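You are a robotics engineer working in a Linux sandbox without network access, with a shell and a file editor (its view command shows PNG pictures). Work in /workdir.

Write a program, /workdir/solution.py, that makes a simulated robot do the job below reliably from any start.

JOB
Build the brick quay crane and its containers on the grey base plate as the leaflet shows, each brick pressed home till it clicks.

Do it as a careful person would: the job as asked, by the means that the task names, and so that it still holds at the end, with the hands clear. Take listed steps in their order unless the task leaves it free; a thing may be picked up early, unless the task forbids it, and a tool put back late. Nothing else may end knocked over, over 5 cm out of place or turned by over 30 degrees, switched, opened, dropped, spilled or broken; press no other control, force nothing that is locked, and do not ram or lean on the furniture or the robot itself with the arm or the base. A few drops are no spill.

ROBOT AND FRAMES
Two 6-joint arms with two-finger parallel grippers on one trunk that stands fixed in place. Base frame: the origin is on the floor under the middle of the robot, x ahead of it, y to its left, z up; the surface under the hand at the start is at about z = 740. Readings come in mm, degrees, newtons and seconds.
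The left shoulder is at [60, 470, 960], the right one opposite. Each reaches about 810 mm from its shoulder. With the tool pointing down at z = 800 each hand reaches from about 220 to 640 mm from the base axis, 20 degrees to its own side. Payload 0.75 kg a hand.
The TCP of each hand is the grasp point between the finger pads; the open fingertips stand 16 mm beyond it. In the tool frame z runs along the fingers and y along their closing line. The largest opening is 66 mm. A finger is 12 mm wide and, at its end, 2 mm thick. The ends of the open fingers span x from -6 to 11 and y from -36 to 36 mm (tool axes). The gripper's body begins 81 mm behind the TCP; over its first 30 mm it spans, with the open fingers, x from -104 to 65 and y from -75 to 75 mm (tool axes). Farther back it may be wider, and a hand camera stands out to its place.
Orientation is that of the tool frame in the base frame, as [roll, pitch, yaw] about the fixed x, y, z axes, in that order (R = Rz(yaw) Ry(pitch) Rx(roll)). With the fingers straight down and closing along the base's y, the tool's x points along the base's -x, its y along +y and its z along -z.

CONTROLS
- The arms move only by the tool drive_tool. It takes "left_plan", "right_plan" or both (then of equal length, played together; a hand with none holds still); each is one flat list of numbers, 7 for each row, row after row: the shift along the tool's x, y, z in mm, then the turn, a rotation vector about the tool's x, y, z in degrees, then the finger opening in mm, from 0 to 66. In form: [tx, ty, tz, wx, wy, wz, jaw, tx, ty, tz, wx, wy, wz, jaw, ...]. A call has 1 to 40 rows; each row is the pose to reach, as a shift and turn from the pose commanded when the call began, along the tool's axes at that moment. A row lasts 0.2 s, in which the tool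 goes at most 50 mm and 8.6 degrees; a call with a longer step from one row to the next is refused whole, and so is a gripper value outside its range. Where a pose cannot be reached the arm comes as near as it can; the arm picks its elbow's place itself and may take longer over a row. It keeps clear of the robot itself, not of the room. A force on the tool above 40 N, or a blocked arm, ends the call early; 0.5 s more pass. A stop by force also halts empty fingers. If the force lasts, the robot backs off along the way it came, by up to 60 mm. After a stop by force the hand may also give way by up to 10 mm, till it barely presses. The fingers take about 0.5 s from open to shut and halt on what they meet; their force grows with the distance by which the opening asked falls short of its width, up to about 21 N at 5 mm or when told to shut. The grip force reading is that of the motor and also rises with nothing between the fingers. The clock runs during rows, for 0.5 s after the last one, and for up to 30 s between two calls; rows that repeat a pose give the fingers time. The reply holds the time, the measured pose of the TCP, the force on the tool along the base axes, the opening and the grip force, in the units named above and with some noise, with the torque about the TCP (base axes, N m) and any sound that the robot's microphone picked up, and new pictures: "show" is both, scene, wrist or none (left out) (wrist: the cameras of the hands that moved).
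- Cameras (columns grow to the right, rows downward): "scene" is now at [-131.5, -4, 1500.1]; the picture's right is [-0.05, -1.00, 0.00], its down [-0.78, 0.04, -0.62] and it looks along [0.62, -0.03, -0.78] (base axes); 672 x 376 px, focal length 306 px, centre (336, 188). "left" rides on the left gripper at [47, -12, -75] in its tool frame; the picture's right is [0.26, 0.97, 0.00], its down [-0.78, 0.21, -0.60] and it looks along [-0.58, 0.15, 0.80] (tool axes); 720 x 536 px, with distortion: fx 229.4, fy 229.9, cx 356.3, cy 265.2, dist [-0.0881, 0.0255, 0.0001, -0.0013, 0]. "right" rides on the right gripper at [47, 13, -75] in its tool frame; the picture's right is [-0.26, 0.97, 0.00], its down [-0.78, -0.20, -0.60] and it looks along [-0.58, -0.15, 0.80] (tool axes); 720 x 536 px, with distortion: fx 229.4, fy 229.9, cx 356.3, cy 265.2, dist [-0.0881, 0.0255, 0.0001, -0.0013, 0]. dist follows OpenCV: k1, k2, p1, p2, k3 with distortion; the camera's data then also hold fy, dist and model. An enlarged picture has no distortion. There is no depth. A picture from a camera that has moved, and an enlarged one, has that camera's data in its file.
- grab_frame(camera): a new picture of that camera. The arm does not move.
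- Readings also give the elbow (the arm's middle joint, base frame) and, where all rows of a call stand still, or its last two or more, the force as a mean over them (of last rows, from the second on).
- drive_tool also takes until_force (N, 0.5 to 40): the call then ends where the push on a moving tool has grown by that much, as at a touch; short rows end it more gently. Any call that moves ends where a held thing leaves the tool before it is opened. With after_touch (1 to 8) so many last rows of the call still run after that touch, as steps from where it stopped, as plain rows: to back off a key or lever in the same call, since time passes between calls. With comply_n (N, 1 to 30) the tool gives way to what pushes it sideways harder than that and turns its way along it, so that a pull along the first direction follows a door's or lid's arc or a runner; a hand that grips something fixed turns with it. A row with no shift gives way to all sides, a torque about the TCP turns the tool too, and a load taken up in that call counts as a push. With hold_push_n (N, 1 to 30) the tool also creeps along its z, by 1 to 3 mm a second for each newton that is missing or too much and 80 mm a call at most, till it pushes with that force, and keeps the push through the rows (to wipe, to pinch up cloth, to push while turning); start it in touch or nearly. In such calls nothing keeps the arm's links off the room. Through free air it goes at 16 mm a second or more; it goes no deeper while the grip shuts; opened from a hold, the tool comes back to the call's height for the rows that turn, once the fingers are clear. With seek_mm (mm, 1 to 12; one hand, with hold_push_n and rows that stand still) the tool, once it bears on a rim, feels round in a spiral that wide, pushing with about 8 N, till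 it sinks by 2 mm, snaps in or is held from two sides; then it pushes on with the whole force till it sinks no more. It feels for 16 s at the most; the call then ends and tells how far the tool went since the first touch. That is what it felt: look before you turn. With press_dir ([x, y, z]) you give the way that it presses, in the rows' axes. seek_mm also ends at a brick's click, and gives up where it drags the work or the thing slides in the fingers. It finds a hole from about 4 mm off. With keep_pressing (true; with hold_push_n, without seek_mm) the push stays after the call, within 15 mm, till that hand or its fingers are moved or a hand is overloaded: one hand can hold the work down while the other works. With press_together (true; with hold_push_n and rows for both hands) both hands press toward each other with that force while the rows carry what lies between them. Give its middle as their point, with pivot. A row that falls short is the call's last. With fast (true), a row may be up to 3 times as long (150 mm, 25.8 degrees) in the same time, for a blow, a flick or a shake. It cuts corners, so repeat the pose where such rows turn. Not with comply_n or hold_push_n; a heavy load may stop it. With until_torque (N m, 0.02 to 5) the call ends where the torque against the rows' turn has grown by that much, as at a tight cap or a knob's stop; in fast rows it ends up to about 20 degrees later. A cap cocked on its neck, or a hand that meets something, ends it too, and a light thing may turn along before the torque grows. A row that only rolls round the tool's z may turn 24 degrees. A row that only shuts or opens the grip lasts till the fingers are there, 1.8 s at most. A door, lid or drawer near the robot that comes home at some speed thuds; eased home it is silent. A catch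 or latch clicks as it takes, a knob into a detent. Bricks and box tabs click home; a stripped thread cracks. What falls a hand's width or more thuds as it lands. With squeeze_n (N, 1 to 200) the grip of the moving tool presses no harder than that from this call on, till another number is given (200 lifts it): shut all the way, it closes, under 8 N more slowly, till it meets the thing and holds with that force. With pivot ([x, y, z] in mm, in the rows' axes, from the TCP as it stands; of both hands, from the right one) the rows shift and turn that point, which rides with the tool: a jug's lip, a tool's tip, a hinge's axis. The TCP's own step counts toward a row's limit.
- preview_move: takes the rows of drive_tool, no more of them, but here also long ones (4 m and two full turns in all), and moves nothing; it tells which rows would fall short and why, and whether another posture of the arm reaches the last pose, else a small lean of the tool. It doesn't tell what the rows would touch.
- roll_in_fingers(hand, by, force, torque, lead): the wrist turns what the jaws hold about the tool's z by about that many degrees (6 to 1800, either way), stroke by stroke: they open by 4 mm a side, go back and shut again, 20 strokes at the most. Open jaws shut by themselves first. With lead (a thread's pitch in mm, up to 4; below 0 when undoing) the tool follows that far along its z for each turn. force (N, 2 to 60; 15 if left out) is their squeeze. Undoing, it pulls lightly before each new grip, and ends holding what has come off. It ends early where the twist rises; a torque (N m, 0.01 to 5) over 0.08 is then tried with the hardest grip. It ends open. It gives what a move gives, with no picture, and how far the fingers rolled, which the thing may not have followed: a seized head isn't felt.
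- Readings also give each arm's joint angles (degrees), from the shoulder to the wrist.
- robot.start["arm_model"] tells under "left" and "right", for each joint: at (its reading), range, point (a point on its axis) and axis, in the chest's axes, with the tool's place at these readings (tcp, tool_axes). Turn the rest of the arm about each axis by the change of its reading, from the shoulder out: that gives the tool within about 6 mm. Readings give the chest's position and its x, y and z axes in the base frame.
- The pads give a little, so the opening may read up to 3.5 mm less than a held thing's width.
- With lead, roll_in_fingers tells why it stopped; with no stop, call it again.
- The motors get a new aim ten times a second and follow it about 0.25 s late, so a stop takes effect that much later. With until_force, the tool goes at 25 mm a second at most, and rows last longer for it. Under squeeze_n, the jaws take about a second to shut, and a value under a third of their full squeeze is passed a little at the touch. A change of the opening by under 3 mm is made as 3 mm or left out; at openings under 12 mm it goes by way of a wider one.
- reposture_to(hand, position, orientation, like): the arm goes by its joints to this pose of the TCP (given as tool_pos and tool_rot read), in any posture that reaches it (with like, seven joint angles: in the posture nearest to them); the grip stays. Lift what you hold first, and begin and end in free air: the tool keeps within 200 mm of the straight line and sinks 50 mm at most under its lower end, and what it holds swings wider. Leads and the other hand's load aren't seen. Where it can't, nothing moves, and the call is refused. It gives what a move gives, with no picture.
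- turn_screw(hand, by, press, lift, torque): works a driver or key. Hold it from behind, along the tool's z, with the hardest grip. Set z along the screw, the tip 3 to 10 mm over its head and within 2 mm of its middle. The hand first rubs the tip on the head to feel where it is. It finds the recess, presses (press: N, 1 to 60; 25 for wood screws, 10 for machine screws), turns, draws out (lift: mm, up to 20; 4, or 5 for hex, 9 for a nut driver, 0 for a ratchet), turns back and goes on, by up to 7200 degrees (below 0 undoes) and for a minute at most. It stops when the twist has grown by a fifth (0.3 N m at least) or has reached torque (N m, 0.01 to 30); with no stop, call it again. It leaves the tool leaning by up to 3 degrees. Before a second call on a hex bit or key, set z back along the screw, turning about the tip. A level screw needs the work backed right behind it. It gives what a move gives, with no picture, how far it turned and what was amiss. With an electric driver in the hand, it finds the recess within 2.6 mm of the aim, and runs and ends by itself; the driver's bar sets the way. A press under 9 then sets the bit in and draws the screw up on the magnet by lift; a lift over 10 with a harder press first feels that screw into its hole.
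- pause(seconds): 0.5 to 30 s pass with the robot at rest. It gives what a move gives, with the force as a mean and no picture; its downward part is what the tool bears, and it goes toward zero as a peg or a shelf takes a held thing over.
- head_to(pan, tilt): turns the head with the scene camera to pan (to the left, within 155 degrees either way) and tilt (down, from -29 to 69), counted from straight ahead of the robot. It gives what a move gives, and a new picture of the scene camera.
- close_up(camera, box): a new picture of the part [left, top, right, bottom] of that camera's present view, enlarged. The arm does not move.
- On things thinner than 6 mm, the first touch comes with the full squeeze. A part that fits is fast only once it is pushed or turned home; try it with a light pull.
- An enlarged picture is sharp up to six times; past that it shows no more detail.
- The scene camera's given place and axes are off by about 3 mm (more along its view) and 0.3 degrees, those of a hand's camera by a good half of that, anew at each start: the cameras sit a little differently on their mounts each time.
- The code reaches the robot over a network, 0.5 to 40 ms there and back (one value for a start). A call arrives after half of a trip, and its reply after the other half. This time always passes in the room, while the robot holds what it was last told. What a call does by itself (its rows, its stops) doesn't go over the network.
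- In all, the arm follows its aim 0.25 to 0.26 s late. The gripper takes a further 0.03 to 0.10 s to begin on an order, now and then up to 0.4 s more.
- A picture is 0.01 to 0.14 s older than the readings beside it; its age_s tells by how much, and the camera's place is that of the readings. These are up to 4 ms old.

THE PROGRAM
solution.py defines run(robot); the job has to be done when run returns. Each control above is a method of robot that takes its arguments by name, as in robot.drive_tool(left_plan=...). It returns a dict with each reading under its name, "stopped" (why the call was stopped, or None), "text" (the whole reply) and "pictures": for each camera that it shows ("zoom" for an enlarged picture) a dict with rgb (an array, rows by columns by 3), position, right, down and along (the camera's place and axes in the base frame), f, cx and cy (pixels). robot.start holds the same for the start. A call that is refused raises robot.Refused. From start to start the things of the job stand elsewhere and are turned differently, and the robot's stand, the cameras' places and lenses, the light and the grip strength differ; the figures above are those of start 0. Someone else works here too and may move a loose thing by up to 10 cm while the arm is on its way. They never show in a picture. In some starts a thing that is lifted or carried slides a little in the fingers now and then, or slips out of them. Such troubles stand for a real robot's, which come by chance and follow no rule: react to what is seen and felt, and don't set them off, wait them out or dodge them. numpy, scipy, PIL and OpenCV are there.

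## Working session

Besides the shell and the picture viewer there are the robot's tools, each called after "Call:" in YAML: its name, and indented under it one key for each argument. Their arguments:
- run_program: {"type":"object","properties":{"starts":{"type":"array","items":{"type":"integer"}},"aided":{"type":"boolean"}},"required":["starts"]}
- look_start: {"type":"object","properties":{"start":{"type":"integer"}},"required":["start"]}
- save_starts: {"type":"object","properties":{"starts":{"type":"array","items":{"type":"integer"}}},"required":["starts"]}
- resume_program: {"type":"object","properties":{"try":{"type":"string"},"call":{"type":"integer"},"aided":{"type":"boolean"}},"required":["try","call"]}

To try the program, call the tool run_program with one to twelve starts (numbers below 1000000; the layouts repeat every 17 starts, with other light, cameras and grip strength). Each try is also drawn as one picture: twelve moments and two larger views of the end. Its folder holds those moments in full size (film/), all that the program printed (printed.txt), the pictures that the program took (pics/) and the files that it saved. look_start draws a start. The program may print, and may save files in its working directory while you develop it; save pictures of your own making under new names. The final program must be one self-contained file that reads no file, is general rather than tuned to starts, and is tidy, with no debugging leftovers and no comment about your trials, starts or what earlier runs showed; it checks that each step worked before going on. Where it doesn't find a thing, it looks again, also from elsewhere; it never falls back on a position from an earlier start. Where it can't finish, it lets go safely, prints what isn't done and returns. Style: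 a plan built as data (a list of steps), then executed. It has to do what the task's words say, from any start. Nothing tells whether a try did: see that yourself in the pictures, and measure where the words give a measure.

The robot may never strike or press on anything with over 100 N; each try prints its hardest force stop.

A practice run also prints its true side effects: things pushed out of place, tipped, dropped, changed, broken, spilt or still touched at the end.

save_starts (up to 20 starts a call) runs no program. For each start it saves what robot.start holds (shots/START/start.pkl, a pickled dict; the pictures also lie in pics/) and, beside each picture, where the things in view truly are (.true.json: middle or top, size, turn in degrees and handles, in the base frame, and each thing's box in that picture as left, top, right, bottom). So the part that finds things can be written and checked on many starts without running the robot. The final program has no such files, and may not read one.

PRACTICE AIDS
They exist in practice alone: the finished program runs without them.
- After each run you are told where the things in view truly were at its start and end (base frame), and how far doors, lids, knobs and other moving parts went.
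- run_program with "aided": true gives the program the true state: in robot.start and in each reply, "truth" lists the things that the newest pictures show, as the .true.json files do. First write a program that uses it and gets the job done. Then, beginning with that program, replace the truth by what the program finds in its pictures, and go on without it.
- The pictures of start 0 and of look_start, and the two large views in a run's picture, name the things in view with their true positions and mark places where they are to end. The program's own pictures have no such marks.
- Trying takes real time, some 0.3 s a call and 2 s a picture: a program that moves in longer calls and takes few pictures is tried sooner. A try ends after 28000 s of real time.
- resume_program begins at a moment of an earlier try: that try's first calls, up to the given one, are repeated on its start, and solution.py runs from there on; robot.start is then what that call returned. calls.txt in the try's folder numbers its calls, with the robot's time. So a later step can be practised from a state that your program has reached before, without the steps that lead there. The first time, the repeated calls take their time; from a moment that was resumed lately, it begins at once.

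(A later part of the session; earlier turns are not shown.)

```bash
cd /workdir && wc -l src/*.py && cat src/00_head.py src/10_geometry.py
```

```text
   70 src/00_head.py
  213 src/10_geometry.py
  166 src/20_fit.py
  242 src/30_survey.py
  192 src/40_arm.py
  108 src/50_hand.py
  107 src/60_planner.py
 1098 total
"""Builds the brick quay crane of the leaflet on the grey base plate.

The head camera finds the loose parts.  The left hand passes what the right one cannot reach; the right hand
builds.  Its camera measures the held brick against the studs below it, by fitting edge models to enlarged
pictures, so the arm's own errors drop out.  Units are mm and degrees; a pose is a 4 x 4 matrix.
"""
from collections import namedtuple
from functools import cached_property, lru_cache
from itertools import combinations, product

import cv2
import numpy as np
from scipy.optimize import linear_sum_assignment
from scipy.spatial import ConvexHull
from scipy.spatial.transform import Rotation

# ---------------------------------------------------------------------------------------------- the plan

PITCH, BRICK, PLATE = 16.0, 19.2, 6.4
PLAY = 0.25                                     # a body is this much smaller than its cells, on each side
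STUD_HEIGHT, STUD_RADIUS, BORE_RADIUS = 4.0, 4.62, 2.85
SLOPE_LIP = 3.4

Kind = namedtuple("Kind", "colour form length width height")
KINDS = {
    "base plate": Kind("grey", "box", 12, 6, PLATE),
    "red 2x4": Kind("red", "box", 4, 2, BRICK),
    "blue 2x4": Kind("blue", "box", 4, 2, BRICK),
    "green 2x4": Kind("green", "box", 4, 2, BRICK),
    "white 2x3": Kind("white", "box", 3, 2, BRICK),
    "black 2x2": Kind("black", "box", 2, 2, BRICK),
    "yellow 2x2": Kind("yellow", "box", 2, 2, BRICK),
    "blue 2x2": Kind("blue", "box", 2, 2, BRICK),
    "red 2x2": Kind("red", "box", 2, 2, BRICK),
    "clear 2x2": Kind("clear", "box", 2, 2, BRICK),
    "yellow beam": Kind("yellow", "box", 10, 2, PLATE),
    "white roof": Kind("white", "box", 2, 2, PLATE),
    "blue slope": Kind("blue", "slope", 2, 2, BRICK),
    "black drum": Kind("black", "round", 2, 2, BRICK),
    "black bollard": Kind("black", "round", 1, 1, BRICK),
    "orange lamp": Kind("orange", "round", 1, 1, BRICK),
}

# Columns count from the left and rows from the front of the leaflet's view from above; both name a part's
# first stud.  The level is the height of its foot over the base plate's face.
Step = namedtuple("Step", "panel kind column row level")
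BEAM_TOP = 3 * BRICK + PLATE
PLAN = [
    Step(2, "red 2x4", 1, 0, 0),
    Step(2, "blue 2x4", 7, 0, 0),
    Step(2, "black bollard", 11, 4, 0),
    Step(3, "black 2x2", 1, 4, 0),
    Step(3, "black 2x2", 7, 4, 0),
    Step(4, "green 2x4", 2, 0, BRICK),
    Step(4, "white 2x3", 7, 0, BRICK),
    Step(5, "yellow 2x2", 1, 4, BRICK),
    Step(5, "yellow 2x2", 7, 4, BRICK),
    Step(6, "yellow 2x2", 1, 4, 2 * BRICK),
    Step(6, "yellow 2x2", 7, 4, 2 * BRICK),
    Step(7, "yellow beam", 1, 4, 3 * BRICK),
    Step(8, "blue 2x2", 1, 4, BEAM_TOP),
    Step(8, "red 2x2", 4, 4, BEAM_TOP),
    Step(8, "clear 2x2", 7, 4, BEAM_TOP),
    Step(9, "white roof", 7, 4, BEAM_TOP + BRICK),
    Step(9, "blue slope", 1, 4, BEAM_TOP + BRICK),
    Step(10, "black drum", 4, 4, BEAM_TOP + BRICK),
    Step(10, "orange lamp", 7, 4, BEAM_TOP + BRICK + PLATE),
]


# ---------------------------------------------------------------------------------------------- poses

def pose(position=(0, 0, 0), rotation=np.eye(3)):
    matrix = np.eye(4)
    matrix[:3, :3], matrix[:3, 3] = rotation, position
    return matrix


def turn(x=0.0, y=0.0, z=0.0):
    """The rotation matrix of a rotation vector."""
    return Rotation.from_rotvec([x, y, z], degrees=True).as_matrix()


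def rotvec(matrix):
    return Rotation.from_matrix(matrix[:3, :3]).as_rotvec(degrees=True)


def inverse(matrix):
    rotation = matrix[:3, :3].T
    return pose(-rotation @ matrix[:3, 3], rotation)


def apply(matrix, points):
    return np.asarray(points, float) @ matrix[:3, :3].T + matrix[:3, 3]


def raised(matrix, height):
    return pose([0, 0, height]) @ matrix


def offset_of(matrix):
    """A pose as six numbers: its shift and its rotation vector."""
    return np.r_[matrix[:3, 3], rotvec(matrix)]


def offset(x=0.0, y=0.0, z=0.0, rx=0.0, ry=0.0, rz=0.0):
    return pose([x, y, z], turn(rx, ry, rz))


def yaw_of(matrix):
    return np.degrees(np.arctan2(matrix[1, 0], matrix[0, 0]))


def tilt_of(matrix):
    return np.degrees(np.arccos(np.clip(matrix[2, 2], -1, 1)))


def norm(vectors):
    return np.linalg.norm(vectors, axis=-1)


def ring(count):
    """Level unit vectors, evenly round."""
    angles = np.arange(count) * 2 * np.pi / count
    return np.c_[np.cos(angles), np.sin(angles), np.zeros(count)]


# ---------------------------------------------------------------------------------------------- shapes

UP = np.array([0.0, 0.0, 1.0])


class Shape:
    """A rigid body made of convex blocks and upright cylinders, with points along its edges.

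    A row of `edges` holds a point, the edge's direction there and, on a stud's rim, the normal of the wall.
    """

    def __init__(self):
        self.blocks, self.cylinders, self.barrels, self.hulls = [], [], [], []
        self.edges = np.zeros((0, 9))

    def add_edge(self, points, directions, walls=(0, 0, 0)):
        columns = np.broadcast_arrays(points, directions, walls)
        self.edges = np.vstack([self.edges, np.hstack(columns)])

    def add_block(self, corners):
        corners = np.array(corners, float)
        faces = np.unique(ConvexHull(corners).equations.round(6), axis=0)
        self.blocks.append(faces)
        self.hulls.append(corners)
        on_face = np.abs(corners @ faces[:, :3].T + faces[:, 3]) < 1e-3
        for i, j in combinations(range(len(corners)), 2):
            if (on_face[i] & on_face[j]).sum() == 2:
                span = corners[j] - corners[i]
                shares = np.linspace(0, 1, int(norm(span) / 1.6) + 2)[1:-1, None]
                self.add_edge(corners[i] + shares * span, span / norm(span))

    def add_barrel(self, foot, radius, height):
        self.cylinders.append([*foot, radius, height])
        self.barrels.append((foot, radius, height))
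        out = ring(int(radius * 5))
        self.hulls.append(np.vstack([foot + radius * out, foot + radius * out + height * UP]))
        for level in (0, height):
            self.add_edge(foot + radius * out + level * UP, np.cross(UP, out))

    def add_stud(self, foot):
        self.cylinders.append([*foot, STUD_RADIUS, STUD_HEIGHT])
        for radius, count, side in ((STUD_RADIUS, 16, 1), (BORE_RADIUS, 12, -1)):
            out = ring(count)
            self.add_edge(foot + radius * out + STUD_HEIGHT * UP, np.cross(UP, out), side * out)

    def add_part(self, name, foot):
        kind = KINDS[name]
        x, y = half_size(name) - PLAY
        if kind.form == "round":
            self.add_barrel(foot, x, kind.height)
        else:
            section = [(-x, 0), (x, 0), (x, kind.height)]
            section += [(0, kind.height), (-x, SLOPE_LIP)] if kind.form == "slope" else [(-x, kind.height)]
            self.add_block([foot + (along, across, up) for along, up in section for across in (-y, y)])
        for column, row in product(range(kind.form == "slope", kind.length), range(kind.width)):
            self.add_stud(foot + np.r_[(np.array([column, row]) + 0.5) * PITCH - half_size(name), kind.height])

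    def edges_from(self, eye):
        """The edges, together with the outlines that round bodies show to this eye."""
        rows = [self.edges]
        for foot, radius, height in self.barrels:
            towards = (eye - foot) * (1, 1, 0)
            angle = np.degrees(np.arccos(min(1.0, radius / norm(towards))))
            for side, level in product((-1, 1), np.arange(1, height - 0.5, 1.2)):
                point = foot + turn(z=side * angle) @ towards * radius / norm(towards) + level * UP
                rows.append([np.r_[point, UP, 0, 0, 0]])
        return np.vstack(rows)

    def hides(self, eye, points, margin=-0.02):
        """Which of the points the body, grown by the margin, hides from the eye."""
        rays = points - eye
        hidden = np.zeros(len(points), bool)
        for faces in self.blocks:
            rate = rays @ faces[:, :3].T + 1e-12
            crossing = (margin - faces[:, :3] @ eye - faces[:, 3]) / rate
            enters, leaves = np.where(rate < 0, crossing, 0).max(1), np.where(rate > 0, crossing, 1).min(1)
            hidden |= enters < leaves
        if self.cylinders:
            x, y, z, radius, height = np.array(self.cylinders, np.float32).T
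            offset, flat = np.array([x - eye[0], y - eye[1]], np.float32), rays[:, :2].astype(np.float32)
            square = (flat ** 2).sum(1, keepdims=True) + 1e-6
            nearest = flat @ offset / square
            spread = nearest ** 2 - ((offset ** 2).sum(0) - (radius + margin) ** 2) / square
            ray, hit = np.nonzero(spread > 0)
            nearest, spread = nearest[ray, hit], np.sqrt(spread[ray, hit])
            levels = (np.array([z[hit] - margin, z[hit] + height[hit] + margin]) - eye[2]) / (rays[ray, 2] + 1e-9)
            enters, leaves = np.maximum(nearest - spread, levels.min(0)), np.minimum(nearest + spread, levels.max(0))
            hidden[ray[enters < np.minimum(leaves, 1)]] = True
        return hidden


def half_size(name):
    return np.array([KINDS[name].length, KINDS[name].width]) * PITCH / 2


def symmetry(name):
    """The least turn about the upright that leaves a part looking the same; any will do for a round single stud."""
    kind = KINDS[name]
    return 360 if kind.form == "slope" else 180 if kind.length > kind.width else 90 if kind.length > 1 else 15


def seat_of(step):
    """Where the middle of a step's foot belongs, in the frame of the base plate's foot."""
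    corner = np.array([step.column, step.row]) * PITCH - half_size("base plate")
    return np.r_[corner + half_size(step.kind), PLATE + step.level]


def cells_of(step):
    kind = KINDS[step.kind]
    return set(product(range(step.column, step.column + kind.length), range(step.row, step.row + kind.width)))


def studs_under(step):
    """The studs that hold a step's part, in the frame of its foot."""
    below = [cells_of(other) for other in PLAN if abs(other.level + KINDS[other.kind].height - step.level) < 0.1]
    cells = np.array(sorted(cells_of(step) & set().union(*below) if below else cells_of(step)))
    return np.c_[(cells - (step.column, step.row) + 0.5) * PITCH - half_size(step.kind), np.zeros(len(cells))]


@lru_cache(maxsize=None)
def shape_of(name, built=()):
    """A part with its foot at the origin; the base plate comes with the steps that are built on it."""
    shape = Shape()
    shape.add_part(name, np.zeros(3))
    for step in built:
        shape.add_part(step.kind, seat_of(step))
    return shape


# Cuts through a finger, in the tool frame: z, least x, greatest x, thickness.
FINGER_CUTS = ((16, -1.9, 8.25, 1.5), (-14, -4.25, 12.8, 19.45), (-31, -7, 16, 29), (-52, -10, 30, 27), (-70, -5, 25, 25))
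PAD_X, TIP_Z = 3.1, 16.0


@lru_cache(maxsize=None)
def finger_shape(gap, cuts=FINGER_CUTS):
    """The two fingers in the tool frame."""
    shape = Shape()
    for side, pair in product((-1, 1), zip(cuts, cuts[1:])):
        shape.add_block([(x, side * (gap / 2 + y), z) for z, *xs, thick in pair for x in xs for y in (0, thick)])
    shape.edges = shape.edges[shape.edges[:, 2] > cuts[-1][0] + 1]
    return shape


@lru_cache(maxsize=None)
def hand_points(gap, margin):
    """Points on the fingers and the gripper's body, grown sideways by the margin."""
    points = []
    for z in (16, 11, 5, -2, -14, -31, -52):
        low, high, thick = (np.interp(z, *np.array(FINGER_CUTS)[::-1, [0, k]].T) for k in (1, 2, 3))
        points += [(x, side * (gap / 2 + y), z) for x in (low - margin, PAD_X, high + margin)
                   for side in (-1, 1) for y in (0, thick + margin)]
    points += [(x, y, z) for x in (-104, -60, -20, 25, 65) for y in (-75, 0, 75) for z in (-81, -130)]
    return np.array(points + [(x, y, -64) for x in (35, 75) for y in (-35, 35)], float)
```

```bash
cd /workdir && cat src/20_fit.py
```

```text
# ---------------------------------------------------------------------------------------------- edge fitting

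TONES = np.array([[0.3, 0.59, 0.11], [0.4, -0.335, -0.065], [-0.135, -0.265, 0.4]])     # brightness and two tints


class Picture:
    """An undistorted picture and the pose that its camera was read at."""

    def __init__(self, data):
        self.f, self.centre = data["f"], np.array([data["cx"], data["cy"]])
        self.pose = pose(data["position"], np.array([data["right"], data["down"], data["along"]]).T)
        self.rgb = np.ascontiguousarray(data["rgb"], np.uint8)
        if data.get("dist") is not None:
            lens = np.array([[self.f, 0, data["cx"]], [0, data["fy"], data["cy"]], [0, 0, 1]])
            plain = np.array([[self.f, 0, data["cx"]], [0, self.f, data["cy"]], [0, 0, 1]])
            self.rgb = cv2.undistort(self.rgb, lens, np.array(data["dist"], float), None, plain)
        self.size = np.array(self.rgb.shape[1::-1])
        self.tone = cv2.transform(cv2.GaussianBlur(self.rgb.astype(np.float32), (0, 0), 0.7), TONES)
        self.level = cv2.GaussianBlur(self.tone[..., 0], (0, 0), 4) + 25

    def project(self, points):
        """Pixels of points that are given in the camera's frame."""
        return points[..., :2] / np.maximum(points[..., 2:], 1.0) * self.f + self.centre

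    def shows(self, pixels, border=3):
        return ((pixels >= border) & (pixels <= self.size - 1 - border)).all(-1)

    @cached_property
    def edge_maps(self):
        """For eight directions, at half size: how surely an edge runs across that direction near each pixel."""
        across, down = (cv2.Sobel(self.tone, -1, *order) / (8 * self.level[..., None]) for order in ((1, 0), (0, 1)))
        xx, xy, yy = (across ** 2).sum(2), (across * down).sum(2), (down ** 2).sum(2)
        maps = []
        for x, y, _ in ring(16)[:8]:
            power = np.maximum((x * x - y * y) * (xx - yy) + 4 * x * y * xy, 0)
            sure = cv2.dilate((power / (xx + yy + 0.025 ** 2)).astype(np.float32) ** 2, np.ones((3, 3)))
            maps.append(cv2.GaussianBlur(sure, (0, 0), 1.0)[::2, ::2])
        return np.array(maps)


def sample(image, pixels):
    """The image's values at a two-dimensional array of pixels."""
    return cv2.remap(image, pixels.astype(np.float32), None, cv2.INTER_LINEAR, borderMode=cv2.BORDER_REPLICATE)


def visible_edges(picture, shape, seen_at, screens=()):
    """The edge points that the picture shows.  All poses, those of the (shape, pose) screens too, are the camera's."""
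    eye = inverse(seen_at)[:3, 3]
    edges = shape.edges_from(eye)
    points = apply(seen_at, edges[:, :3])
    keep = picture.shows(picture.project(points), 5) & (points[:, 2] > 10)
    for screen, at in screens:
        keep[keep] = ~screen.hides(inverse(at)[:3, 3], apply(inverse(at), points[keep]), margin=1.0)
    edges = edges[keep]
    return edges[~shape.hides(eye, edges[:, :3])]


def edge_profiles(picture, edges, seen_at, reach):
    """Each edge point's pixel and normal, and the picture's contrast along that normal, in half pixels."""
    points = apply(seen_at, edges[:, :3])
    pixels = picture.project(points)
    along = picture.project(points + 0.1 * edges[:, 3:6] @ seen_at[:3, :3].T) - pixels
    along /= norm(along)[:, None] + 1e-9
    normals = along[:, ::-1] * (-1, 1)
    offsets = np.arange(-reach - 1, reach + 1.25, 0.5)
    line = pixels[:, None] + offsets[:, None] * normals[:, None]
    tones = sum(sample(picture.tone, line + aside * along[:, None]) for aside in (-1.2, 0, 1.2)) / 3
    change = (tones[:, 2:] - tones[:, :-2]) / sample(picture.level, pixels[:, None])[..., None]
    contrast = norm(change)
    # A stud's wall is darker than its top, so there the contrast has a sign.
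    walls = edges[:, 6:] @ seen_at[:3, :3].T
    faces_us = (walls * points).sum(1) < 0
    sign = np.sign(((picture.project(points + 0.1 * walls) - pixels) * normals).sum(1))
    contrast[faces_us] = np.maximum(-sign[:, None] * change[..., 0], 0)[faces_us]
    return pixels, normals, offsets[1:-1], contrast


def edge_peaks(offsets, contrast):
    """Where each profile has its peaks, and how much each counts (0 where there is none)."""
    before, here, after = contrast[:, :-2], contrast[:, 1:-1], contrast[:, 2:]
    places = offsets[1:-1] + 0.25 * np.clip((after - before) / np.maximum(2 * here - before - after, 1e-6), -1, 1)
    return places, np.where((here >= before) & (here > after), here ** 2 / (here ** 2 + 0.025 ** 2), 0)


Fit = namedtuple("Fit", "pose score count doubt", defaults=[None])


def fit_shape(picture, shape, guess, screens=(), widths=(4, 2.5, 1.5, 1), slack=(20, 20, 20, 10, 10, 10)):
    """Moves the shape, from a guess in the camera's frame, until its edges lie on those of the picture.

    The widths are those of the search, in pixels, round by round.  The slack tells how far the guess may be off,
    along and about the shape's own axes.  The score is the share of the visible edge that was found.
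    """
    seen_at, moved, score, edges = guess, np.zeros(6), 0.0, ()
    stiffness = 1 / np.square(slack)
    for width in widths:
        edges = visible_edges(picture, shape, seen_at, screens)
        if len(edges) < 20:
            return Fit(seen_at, 0.0, len(edges))
        pixels, normals, offsets, contrast = edge_profiles(picture, edges, seen_at, np.ceil(2.2 * width))
        places, worth = edge_peaks(offsets, contrast)
        rows = np.arange(len(edges))
        for spread in width * np.array([1, 1, 0.85, 0.7, 0.6]):
            points = apply(seen_at, edges[:, :3])
            misses = places - ((picture.project(points) - pixels) * normals).sum(1)[:, None]
            weights = worth * np.exp(-0.5 * (misses / spread) ** 2)
            best = weights.argmax(1)
            miss, weight = misses[rows, best], weights[rows, best]
            pull = np.c_[normals, -(normals * points[:, :2]).sum(1) / points[:, 2]] * picture.f / points[:, 2:]
            pull = pull @ seen_at[:3, :3]
            slopes = np.c_[pull, np.radians(np.cross(edges[:, :3], pull))]
            weighted = slopes.T * weight / (2 * spread) ** 2
            doubt = np.linalg.inv(weighted @ slopes + np.diag(stiffness))
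            step = doubt @ (weighted @ miss - stiffness * moved)
            seen_at, moved, score = seen_at @ pose(step[:3], turn(*step[3:])), moved + step, weight.mean()
    return Fit(seen_at, score, len(edges), doubt)


def edge_template(picture, shape, guess, screens):
    """A few hundred of the visible edge points, in the camera's frame, and the edge map that each belongs to."""
    edges = visible_edges(picture, shape, guess, screens)
    edges = edges[::len(edges) // 400 * 2 + 1]
    points = apply(guess, edges[:, :3])
    along = picture.project(points + 0.1 * edges[:, 3:6] @ guess[:3, :3].T) - picture.project(points)
    return points, np.round(np.arctan2(along[:, 0], -along[:, 1]) * 8 / np.pi).astype(int) % 8


def best_peaks(scores, keep):
    peaks = np.argwhere(scores == cv2.dilate(scores, np.ones((7, 7))))
    return peaks[np.argsort(-scores[tuple(peaks.T)])[:keep]]


def search_far(picture, shape, guesses, reach, keep):
    """Slides each guess over the picture by up to `reach` pixels; gives the best places as fits."""
    half = int(reach / 2) + 1
    maps = np.pad(picture.edge_maps, ((0, 0), (half, half + 1), (half, half + 1)))
    windows = np.lib.stride_tricks.sliding_window_view(maps, (2 * half + 1,) * 2, axis=(1, 2))
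    found = []
    for guess in guesses:
        points, directions = edge_template(picture, shape, guess, ())
        if len(points) >= 20:
            columns, rows = np.round(picture.project(points) / 2).astype(int).T
            scores = windows[directions, rows, columns].mean(0)
            for peak in best_peaks(scores, keep):
                shift = (peak[::-1] - half) * 2 * np.median(points[:, 2]) / picture.f
                found.append(Fit(pose([*shift, 0]) @ guess, scores[tuple(peak)], len(points)))
    return sorted(found, key=lambda fit: -fit.score)[:keep]


def search_near(picture, shape, guesses, reach, screens, keep, axes=(0, 1)):
    """Slides each guess along two of its own axes by up to `reach` mm, in true perspective."""
    step = max(2.5 * guesses[0][2, 3] / picture.f, reach / 25)
    steps = np.arange(-(reach // step), reach // step + 1) * step
    shifts = np.float32(np.stack(np.meshgrid(steps, steps), -1) @ np.eye(3)[list(axes)])
    maps, found = np.pad(picture.edge_maps, ((0, 0), (1, 1), (1, 1)), constant_values=0.25), []
    for guess in guesses:
        points, directions = edge_template(picture, shape, guess, screens)
        if len(points) >= 20:
            pixels = picture.project(np.float32(points) + np.float32(shifts @ guess[:3, :3].T)[:, :, None])
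            cells = np.clip(np.int32(pixels / 2 + 1.5), 0, np.array(maps.shape[:0:-1]) - 1)
            scores = maps[directions, cells[..., 1], cells[..., 0]].mean(-1)
            for peak in map(tuple, best_peaks(scores, keep)):
                found.append(Fit(guess @ pose(shifts[peak]), scores[peak], len(points)))
    return sorted(found, key=lambda fit: -fit.score)[:keep]
```

```bash
cd /workdir && cat src/30_survey.py
```

```text
# ---------------------------------------------------------------------------------------------- finding the parts

TABLE = 740.0
SURVEY_FOCUS = 1300.0

# Colours are told by how they differ from the table's: the logarithms of green, red / green and blue / green.
COLOURS = {
    "table": (0, 0, 0), "shade": (-0.5, 0.05, -0.02), "grey": (-0.2, 0.1, -0.06), "white": (0.2, 0.13, -0.12),
    "black": (-1.25, 0.07, -0.04), "clear": (-1.13, 0, 0.28), "blue": (-0.75, -0.27, 0.5),
    "green": (-0.4, -0.7, -0.6), "red": (-1.1, 1.2, -0.12), "orange": (-0.65, 0.85, -0.75), "yellow": (-0.25, 0.44, -1.1),
}
FAMILIES = [("grey", "white"), ("black", "clear", "blue"), ("green",), ("red", "orange", "yellow")]


def stitch(wide, tiles):
    """One large picture from close-ups of a wide one, each brought to the wide one's exposure."""
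    size = (wide.size * (2.92, 1.95)).astype(int)
    rgb = np.zeros((size[1], size[0], 3), np.uint8)

    def laid_out(picture, image):
        scale = SURVEY_FOCUS / picture.f
        return cv2.warpAffine(image, np.c_[np.eye(2) * scale, size / 2 - scale * picture.centre], tuple(size))

    reference = laid_out(wide, wide.rgb)
    for tile in tiles:
        inside = laid_out(tile, np.full(tile.rgb.shape[:2], 255, np.uint8)) == 255
        values = laid_out(tile, tile.rgb)[inside]
        gain = np.median((reference[inside][::20] + 1.0) / (values[::20] + 1.0), axis=0)
        rgb[inside] = np.clip(values * gain, 0, 255)
    right, down, along, position = wide.pose[:3].T
    return Picture(dict(rgb=rgb, f=SURVEY_FOCUS, cx=size[0] / 2, cy=size[1] / 2,
                        right=right, down=down, along=along, position=position))


def disc(radius):
    return cv2.getStructuringElement(cv2.MORPH_ELLIPSE, (2 * radius + 1,) * 2)


def colour_distance(shades, colour):
    return norm((shades - np.float32(COLOURS[colour])) * np.float32((0.5, 1, 1)))


def on_level(camera, directions, height):
    """Where rays of a camera, given in its own frame, meet a level plane."""
    directions = directions @ camera[:3, :3].T
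    return camera[:3, 3] + directions * (height - camera[2, 3]) / directions[..., 2:]


def standing(matrix):
    """The nearest pose that is upright on the table."""
    return offset(*matrix[:2, 3], TABLE, rz=yaw_of(matrix))


def looks_as_large(name, area, leeway):
    length, width = 2 * half_size(name)
    return 0.5 / leeway < area / (0.8 * length * width + 0.35 * (length + width) * KINDS[name].height) < 2 * leeway


Part = namedtuple("Part", "name pose")


class Survey:
    """The head's view of the table: where it is bare, and what lies on it."""

    def __init__(self, picture):
        self.picture = picture
        smooth = cv2.GaussianBlur(picture.tone, (0, 0), 1.0)
        change = np.hypot(*(norm(cv2.Sobel(smooth, -1, *order)) for order in ((1, 0), (0, 1)))) / (8 * picture.level)
        calm = cv2.erode(np.uint8(change < 0.022), np.ones((5, 5)))
        _, patches, sizes, _ = cv2.connectedComponentsWithStats(calm, connectivity=4)
        self.bare = patches == 1 + sizes[1:, cv2.CC_STAT_AREA].argmax()
        self.top = cv2.fillConvexPoly(np.uint8(self.bare), cv2.convexHull(cv2.findNonZero(np.uint8(self.bare))), 1) > 0
        self.open = self.top & ~self.bare       # what lies on the table and is not yet accounted for
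        logs = np.log(cv2.GaussianBlur(np.float32(picture.rgb), (0, 0), 1.5) + 10)
        logs = cv2.transform(logs, np.array([[0, 1, 0], [1, -1, 0], [0, -1, 1.0]]))
        weights = np.float32(self.bare[::8, ::8])
        table = cv2.GaussianBlur(logs[::8, ::8] * weights[..., None], (0, 0), 12)
        table /= cv2.GaussianBlur(weights, (0, 0), 12)[..., None] + 1e-9
        self.shades = logs - cv2.resize(table, tuple(picture.size))
        self.colours = np.argmin([colour_distance(self.shades, colour) for colour in COLOURS], axis=0)
        self.colours[self.bare] = 0
        self.table = self.coloured(["table", "shade"]) & (cv2.distanceTransform(np.uint8(~self.bare), cv2.DIST_L2, 3) < 50)
        self.solid = cv2.morphologyEx(np.uint8((change > 0.045) | ~self.table), cv2.MORPH_CLOSE, disc(7))
        self.by_table = cv2.dilate(cv2.erode(np.uint8(self.table), disc(2)), disc(11))

    def pixels_of(self, points):
        return self.picture.project(apply(inverse(self.picture.pose), points))

    def surroundings(self, corners, margin=12):
        """The pixels in and round a convex body's outline, as an index, and how far outside it each one lies."""
        pixels = self.pixels_of(corners)
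        low, high = np.clip(np.int32([pixels.min(0) - margin, pixels.max(0) + margin]), 0, self.picture.size - 1)
        rows, columns = np.mgrid[low[1]:high[1] + 1, low[0]:high[0] + 1].reshape(2, -1)
        sides = ConvexHull(pixels).equations
        return (rows, columns), (np.c_[columns, rows] @ sides[:, :2].T + sides[:, 2]).max(1)

    def set_aside(self, shape, at):
        """Leaves a thing that was found out of all further searches."""
        for hull in shape.hulls:
            pixels, outside = self.surroundings(apply(at, np.vstack([hull, hull + STUD_HEIGHT * UP])))
            self.open[pixels] &= outside > 3

    def coloured(self, colours):
        return np.isin(self.colours, [list(COLOURS).index(colour) for colour in colours])

    def lumps(self, radius):
        """Things of any colour, parted at necks that are narrower than a disc of this radius."""
        return cv2.morphologyEx(self.solid * self.open, cv2.MORPH_OPEN, disc(radius)) > 0

    def patches(self, masks):
        """The masks' patches by the table: the ray through each one's middle, and its area in square mm."""
        found = []
        for mask in masks:
            mask = cv2.morphologyEx(cv2.medianBlur(np.uint8(mask & self.open), 7), cv2.MORPH_OPEN, disc(5))
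            for border in cv2.findContours(mask, cv2.RETR_LIST, cv2.CHAIN_APPROX_NONE)[0]:
                moments = cv2.moments(border)
                if moments["m00"] > 100 and self.by_table[border[:, 0, 1], border[:, 0, 0]].mean() > 0.6:
                    middle = np.array([moments["m10"], moments["m01"]]) / moments["m00"]
                    ray = np.r_[(middle - self.picture.centre) / self.picture.f, 1]
                    depth = norm(on_level(self.picture.pose, ray, TABLE) - self.picture.pose[:3, 3]) / norm(ray)
                    area = moments["m00"] * (depth / self.picture.f) ** 2
                    if all(norm(ray - other) * depth > 5 or abs(area / size - 1) > 0.4 for other, size in found):
                        found.append((ray, area))
        return found

    def fit(self, shape, guesses, reach, keep):
        """The best fit of an upright shape on the table near these poses."""
        camera, fits = self.picture.pose, [Fit(guesses[0], 0.0, 0)]
        for found in search_far(self.picture, shape, inverse(camera) @ np.array(guesses), reach, keep):
            at = pose(on_level(camera, found.pose[:3, 3], TABLE), (camera @ found.pose)[:3, :3])
            fit = fit_shape(self.picture, shape, inverse(camera) @ at, (), (2, 1.2, 1), (20, 20, 0.3, 0.3, 0.3, 10))
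            fits.append(fit._replace(pose=standing(camera @ fit.pose)))
        return max(fits, key=lambda fit: fit.score)

    def match(self, name, ray, leeway, built=()):
        kind = KINDS[name]
        foot = on_level(self.picture.pose, ray, TABLE + kind.height / 2) - kind.height / 2 * UP
        guesses = [pose(foot, turn(z=yaw)) for yaw in np.arange(0, 360 if built else symmetry(name), 18 / kind.length)]
        return self.fit(shape_of(name, built), guesses, (6 + 5 * kind.length) * leeway ** 0.5, 2 + kind.length // 2)

    def likeness(self, name, fit):
        """A fit's score, less what speaks against it in the colours within and round its outline."""
        corners = apply(fit.pose, shape_of(name).hulls[0])
        if not self.picture.shows(self.pixels_of(corners)).all():
            return 0.0
        pixels, outside = self.surroundings(corners)
        colour = KINDS[name].colour
        shade = np.median(self.shades[pixels][outside < -1], axis=0)
        excess = colour_distance(shade, colour) - min(colour_distance(shade, kind.colour) for kind in KINDS.values() if kind.colour != 'grey')
        around = self.colours[pixels][(outside > 5) & (outside < 10)]
        spill, clutter = np.mean(around == list(COLOURS).index(colour)), np.mean(around > 1)
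        return fit.score - excess - spill / 2 - max(0.0, clutter - 0.4) - self.bare[pixels][outside < -1].mean()

    def find_plate(self, built):
        """The base plate with these steps built on it."""
        patches = self.patches([self.coloured(FAMILIES[0]), self.lumps(30)])
        leeway = 2 if built else 1
        fits = [self.match("base plate", ray, leeway, built) for ray, area in patches if looks_as_large("base plate", area, leeway)]
        best = max(fits, key=lambda fit: (fit.score - 0.3) * fit.count, default=None)
        if best is None or best.score < FOUND:
            return None
        self.set_aside(shape_of("base plate", built), best.pose)
        return best.pose

    def find_parts(self, names, leeway=1):
        """Those of the named parts that are seen standing on the table; a second, wider search follows the first."""
        sites = []
        for ray, area in self.patches([*map(self.coloured, FAMILIES), self.lumps(9), self.lumps(17)]):
            fits, site = {}, {}
            for name in set(names):
                if looks_as_large(name, area, leeway):
                    body = KINDS[name][1:]
                    fit = fits[body] = fits.get(body) or self.match(name, ray, leeway)
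                    site[name] = fit._replace(score=self.likeness(name, fit))
            if site:
                sites.append(site)
        places, distinct = [], []
        for site in sorted(sites, key=lambda site: -max(fit.score for fit in site.values())):
            place = max(site.values(), key=lambda fit: fit.score).pose[:3, 3]
            if all(norm(place - other) > 20 for other in places):
                places.append(place)
                distinct.append(site)
        scores = np.array([[site[name].score if name in site else -1 for site in distinct] + [0.3] * len(names)
                           for name in names])
        chosen = linear_sum_assignment(scores, maximize=True)[1]
        found = [Part(name, distinct[k][name].pose) for name, k in zip(names, chosen) if k < len(distinct)]
        for part in found:
            self.set_aside(shape_of(part.name), part.pose)
        missing = [name for name, k in zip(names, chosen) if k >= len(distinct)]
        return found + (self.find_parts(missing, 4) if missing and leeway == 1 else [])

    def ground(self):
        """A map of all else that stands on the table.  One view tells no heights, so things count as steep hills."""
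        x, y = np.mgrid[:MAP_SIZE[0], :MAP_SIZE[1]] * CELL + MAP_CORNER[:, None, None]
        pixels = np.float32(self.pixels_of(np.dstack([x, y, np.full_like(x, TABLE)])))
        free = cv2.morphologyEx(np.uint8(self.top & (self.table | ~self.open)), cv2.MORPH_CLOSE, disc(4))
        _, patches = cv2.connectedComponents(cv2.morphologyEx(free, cv2.MORPH_OPEN, disc(6)))
        free = patches == np.median(patches[self.bare])
        before = ~np.maximum.accumulate(free[::-1], axis=0)[::-1] & free.any(0)      # below the table's front edge
        tall = ~np.maximum.accumulate(free, axis=0)                                   # no table shows behind it
        free, before, tall = (cv2.remap(np.uint8(mask), pixels, None, cv2.INTER_NEAREST) for mask in (free, before, tall))
        taken = np.uint8((free + before == 0) & (x > x[free > 0].min()))
        inward = CELL * cv2.distanceTransform(taken, cv2.DIST_L2, 5)
        rims = 65 * cv2.dilate(np.float32(inward > 25), disc(int(35 / CELL)))
        ramps = 2.1 * CELL * np.cumsum(cv2.dilate(tall, np.ones((1, 21))), axis=0)
        heights = np.max([np.minimum(2.1 * inward, 200), rims, np.minimum(ramps, 280)], axis=0)
        return Ground(np.float32(heights), free > 0)


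CELL, MAP_CORNER, MAP_SIZE = 2.0, np.array([100.0, -850.0]), (450, 850)


class Ground:
    """Heights over the table, cell by cell, and the cells where the table is known to be."""

    def __init__(self, heights, table):
        self.heights, self.table = heights, table

    @staticmethod
    def cells(points):
        cells = np.clip(np.int32((points[..., :2] - MAP_CORNER) / CELL + 0.5), 0, np.array(MAP_SIZE) - 1)
        return cells[..., 0], cells[..., 1]

    def with_parts(self, parts):
        heights = self.heights.copy()
        for part in sorted(parts, key=lambda part: part.pose[2, 3]):
            corners = apply(part.pose, shape_of(part.name).hulls[0])
            outline = cv2.convexHull(np.int32(np.c_[self.cells(corners)[::-1]]))
            cv2.fillConvexPoly(heights, outline, corners[:, 2].max() + STUD_HEIGHT - TABLE)
        return Ground(heights, self.table)

    def depth(self, points):
        """How deep the deepest point of each set lies in what stands on the table; less than 0 where all are clear."""
        heights = self.heights[self.cells(points)]
        return np.where(heights > 0, TABLE + heights - points[..., 2], -np.inf).max(-1)

    @cached_property
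    def room(self):
        """The distance from each cell to the nearest that is not bare table."""
        return CELL * cv2.distanceTransform(np.uint8(self.table & (self.heights == 0)), cv2.DIST_L2, 5)
```

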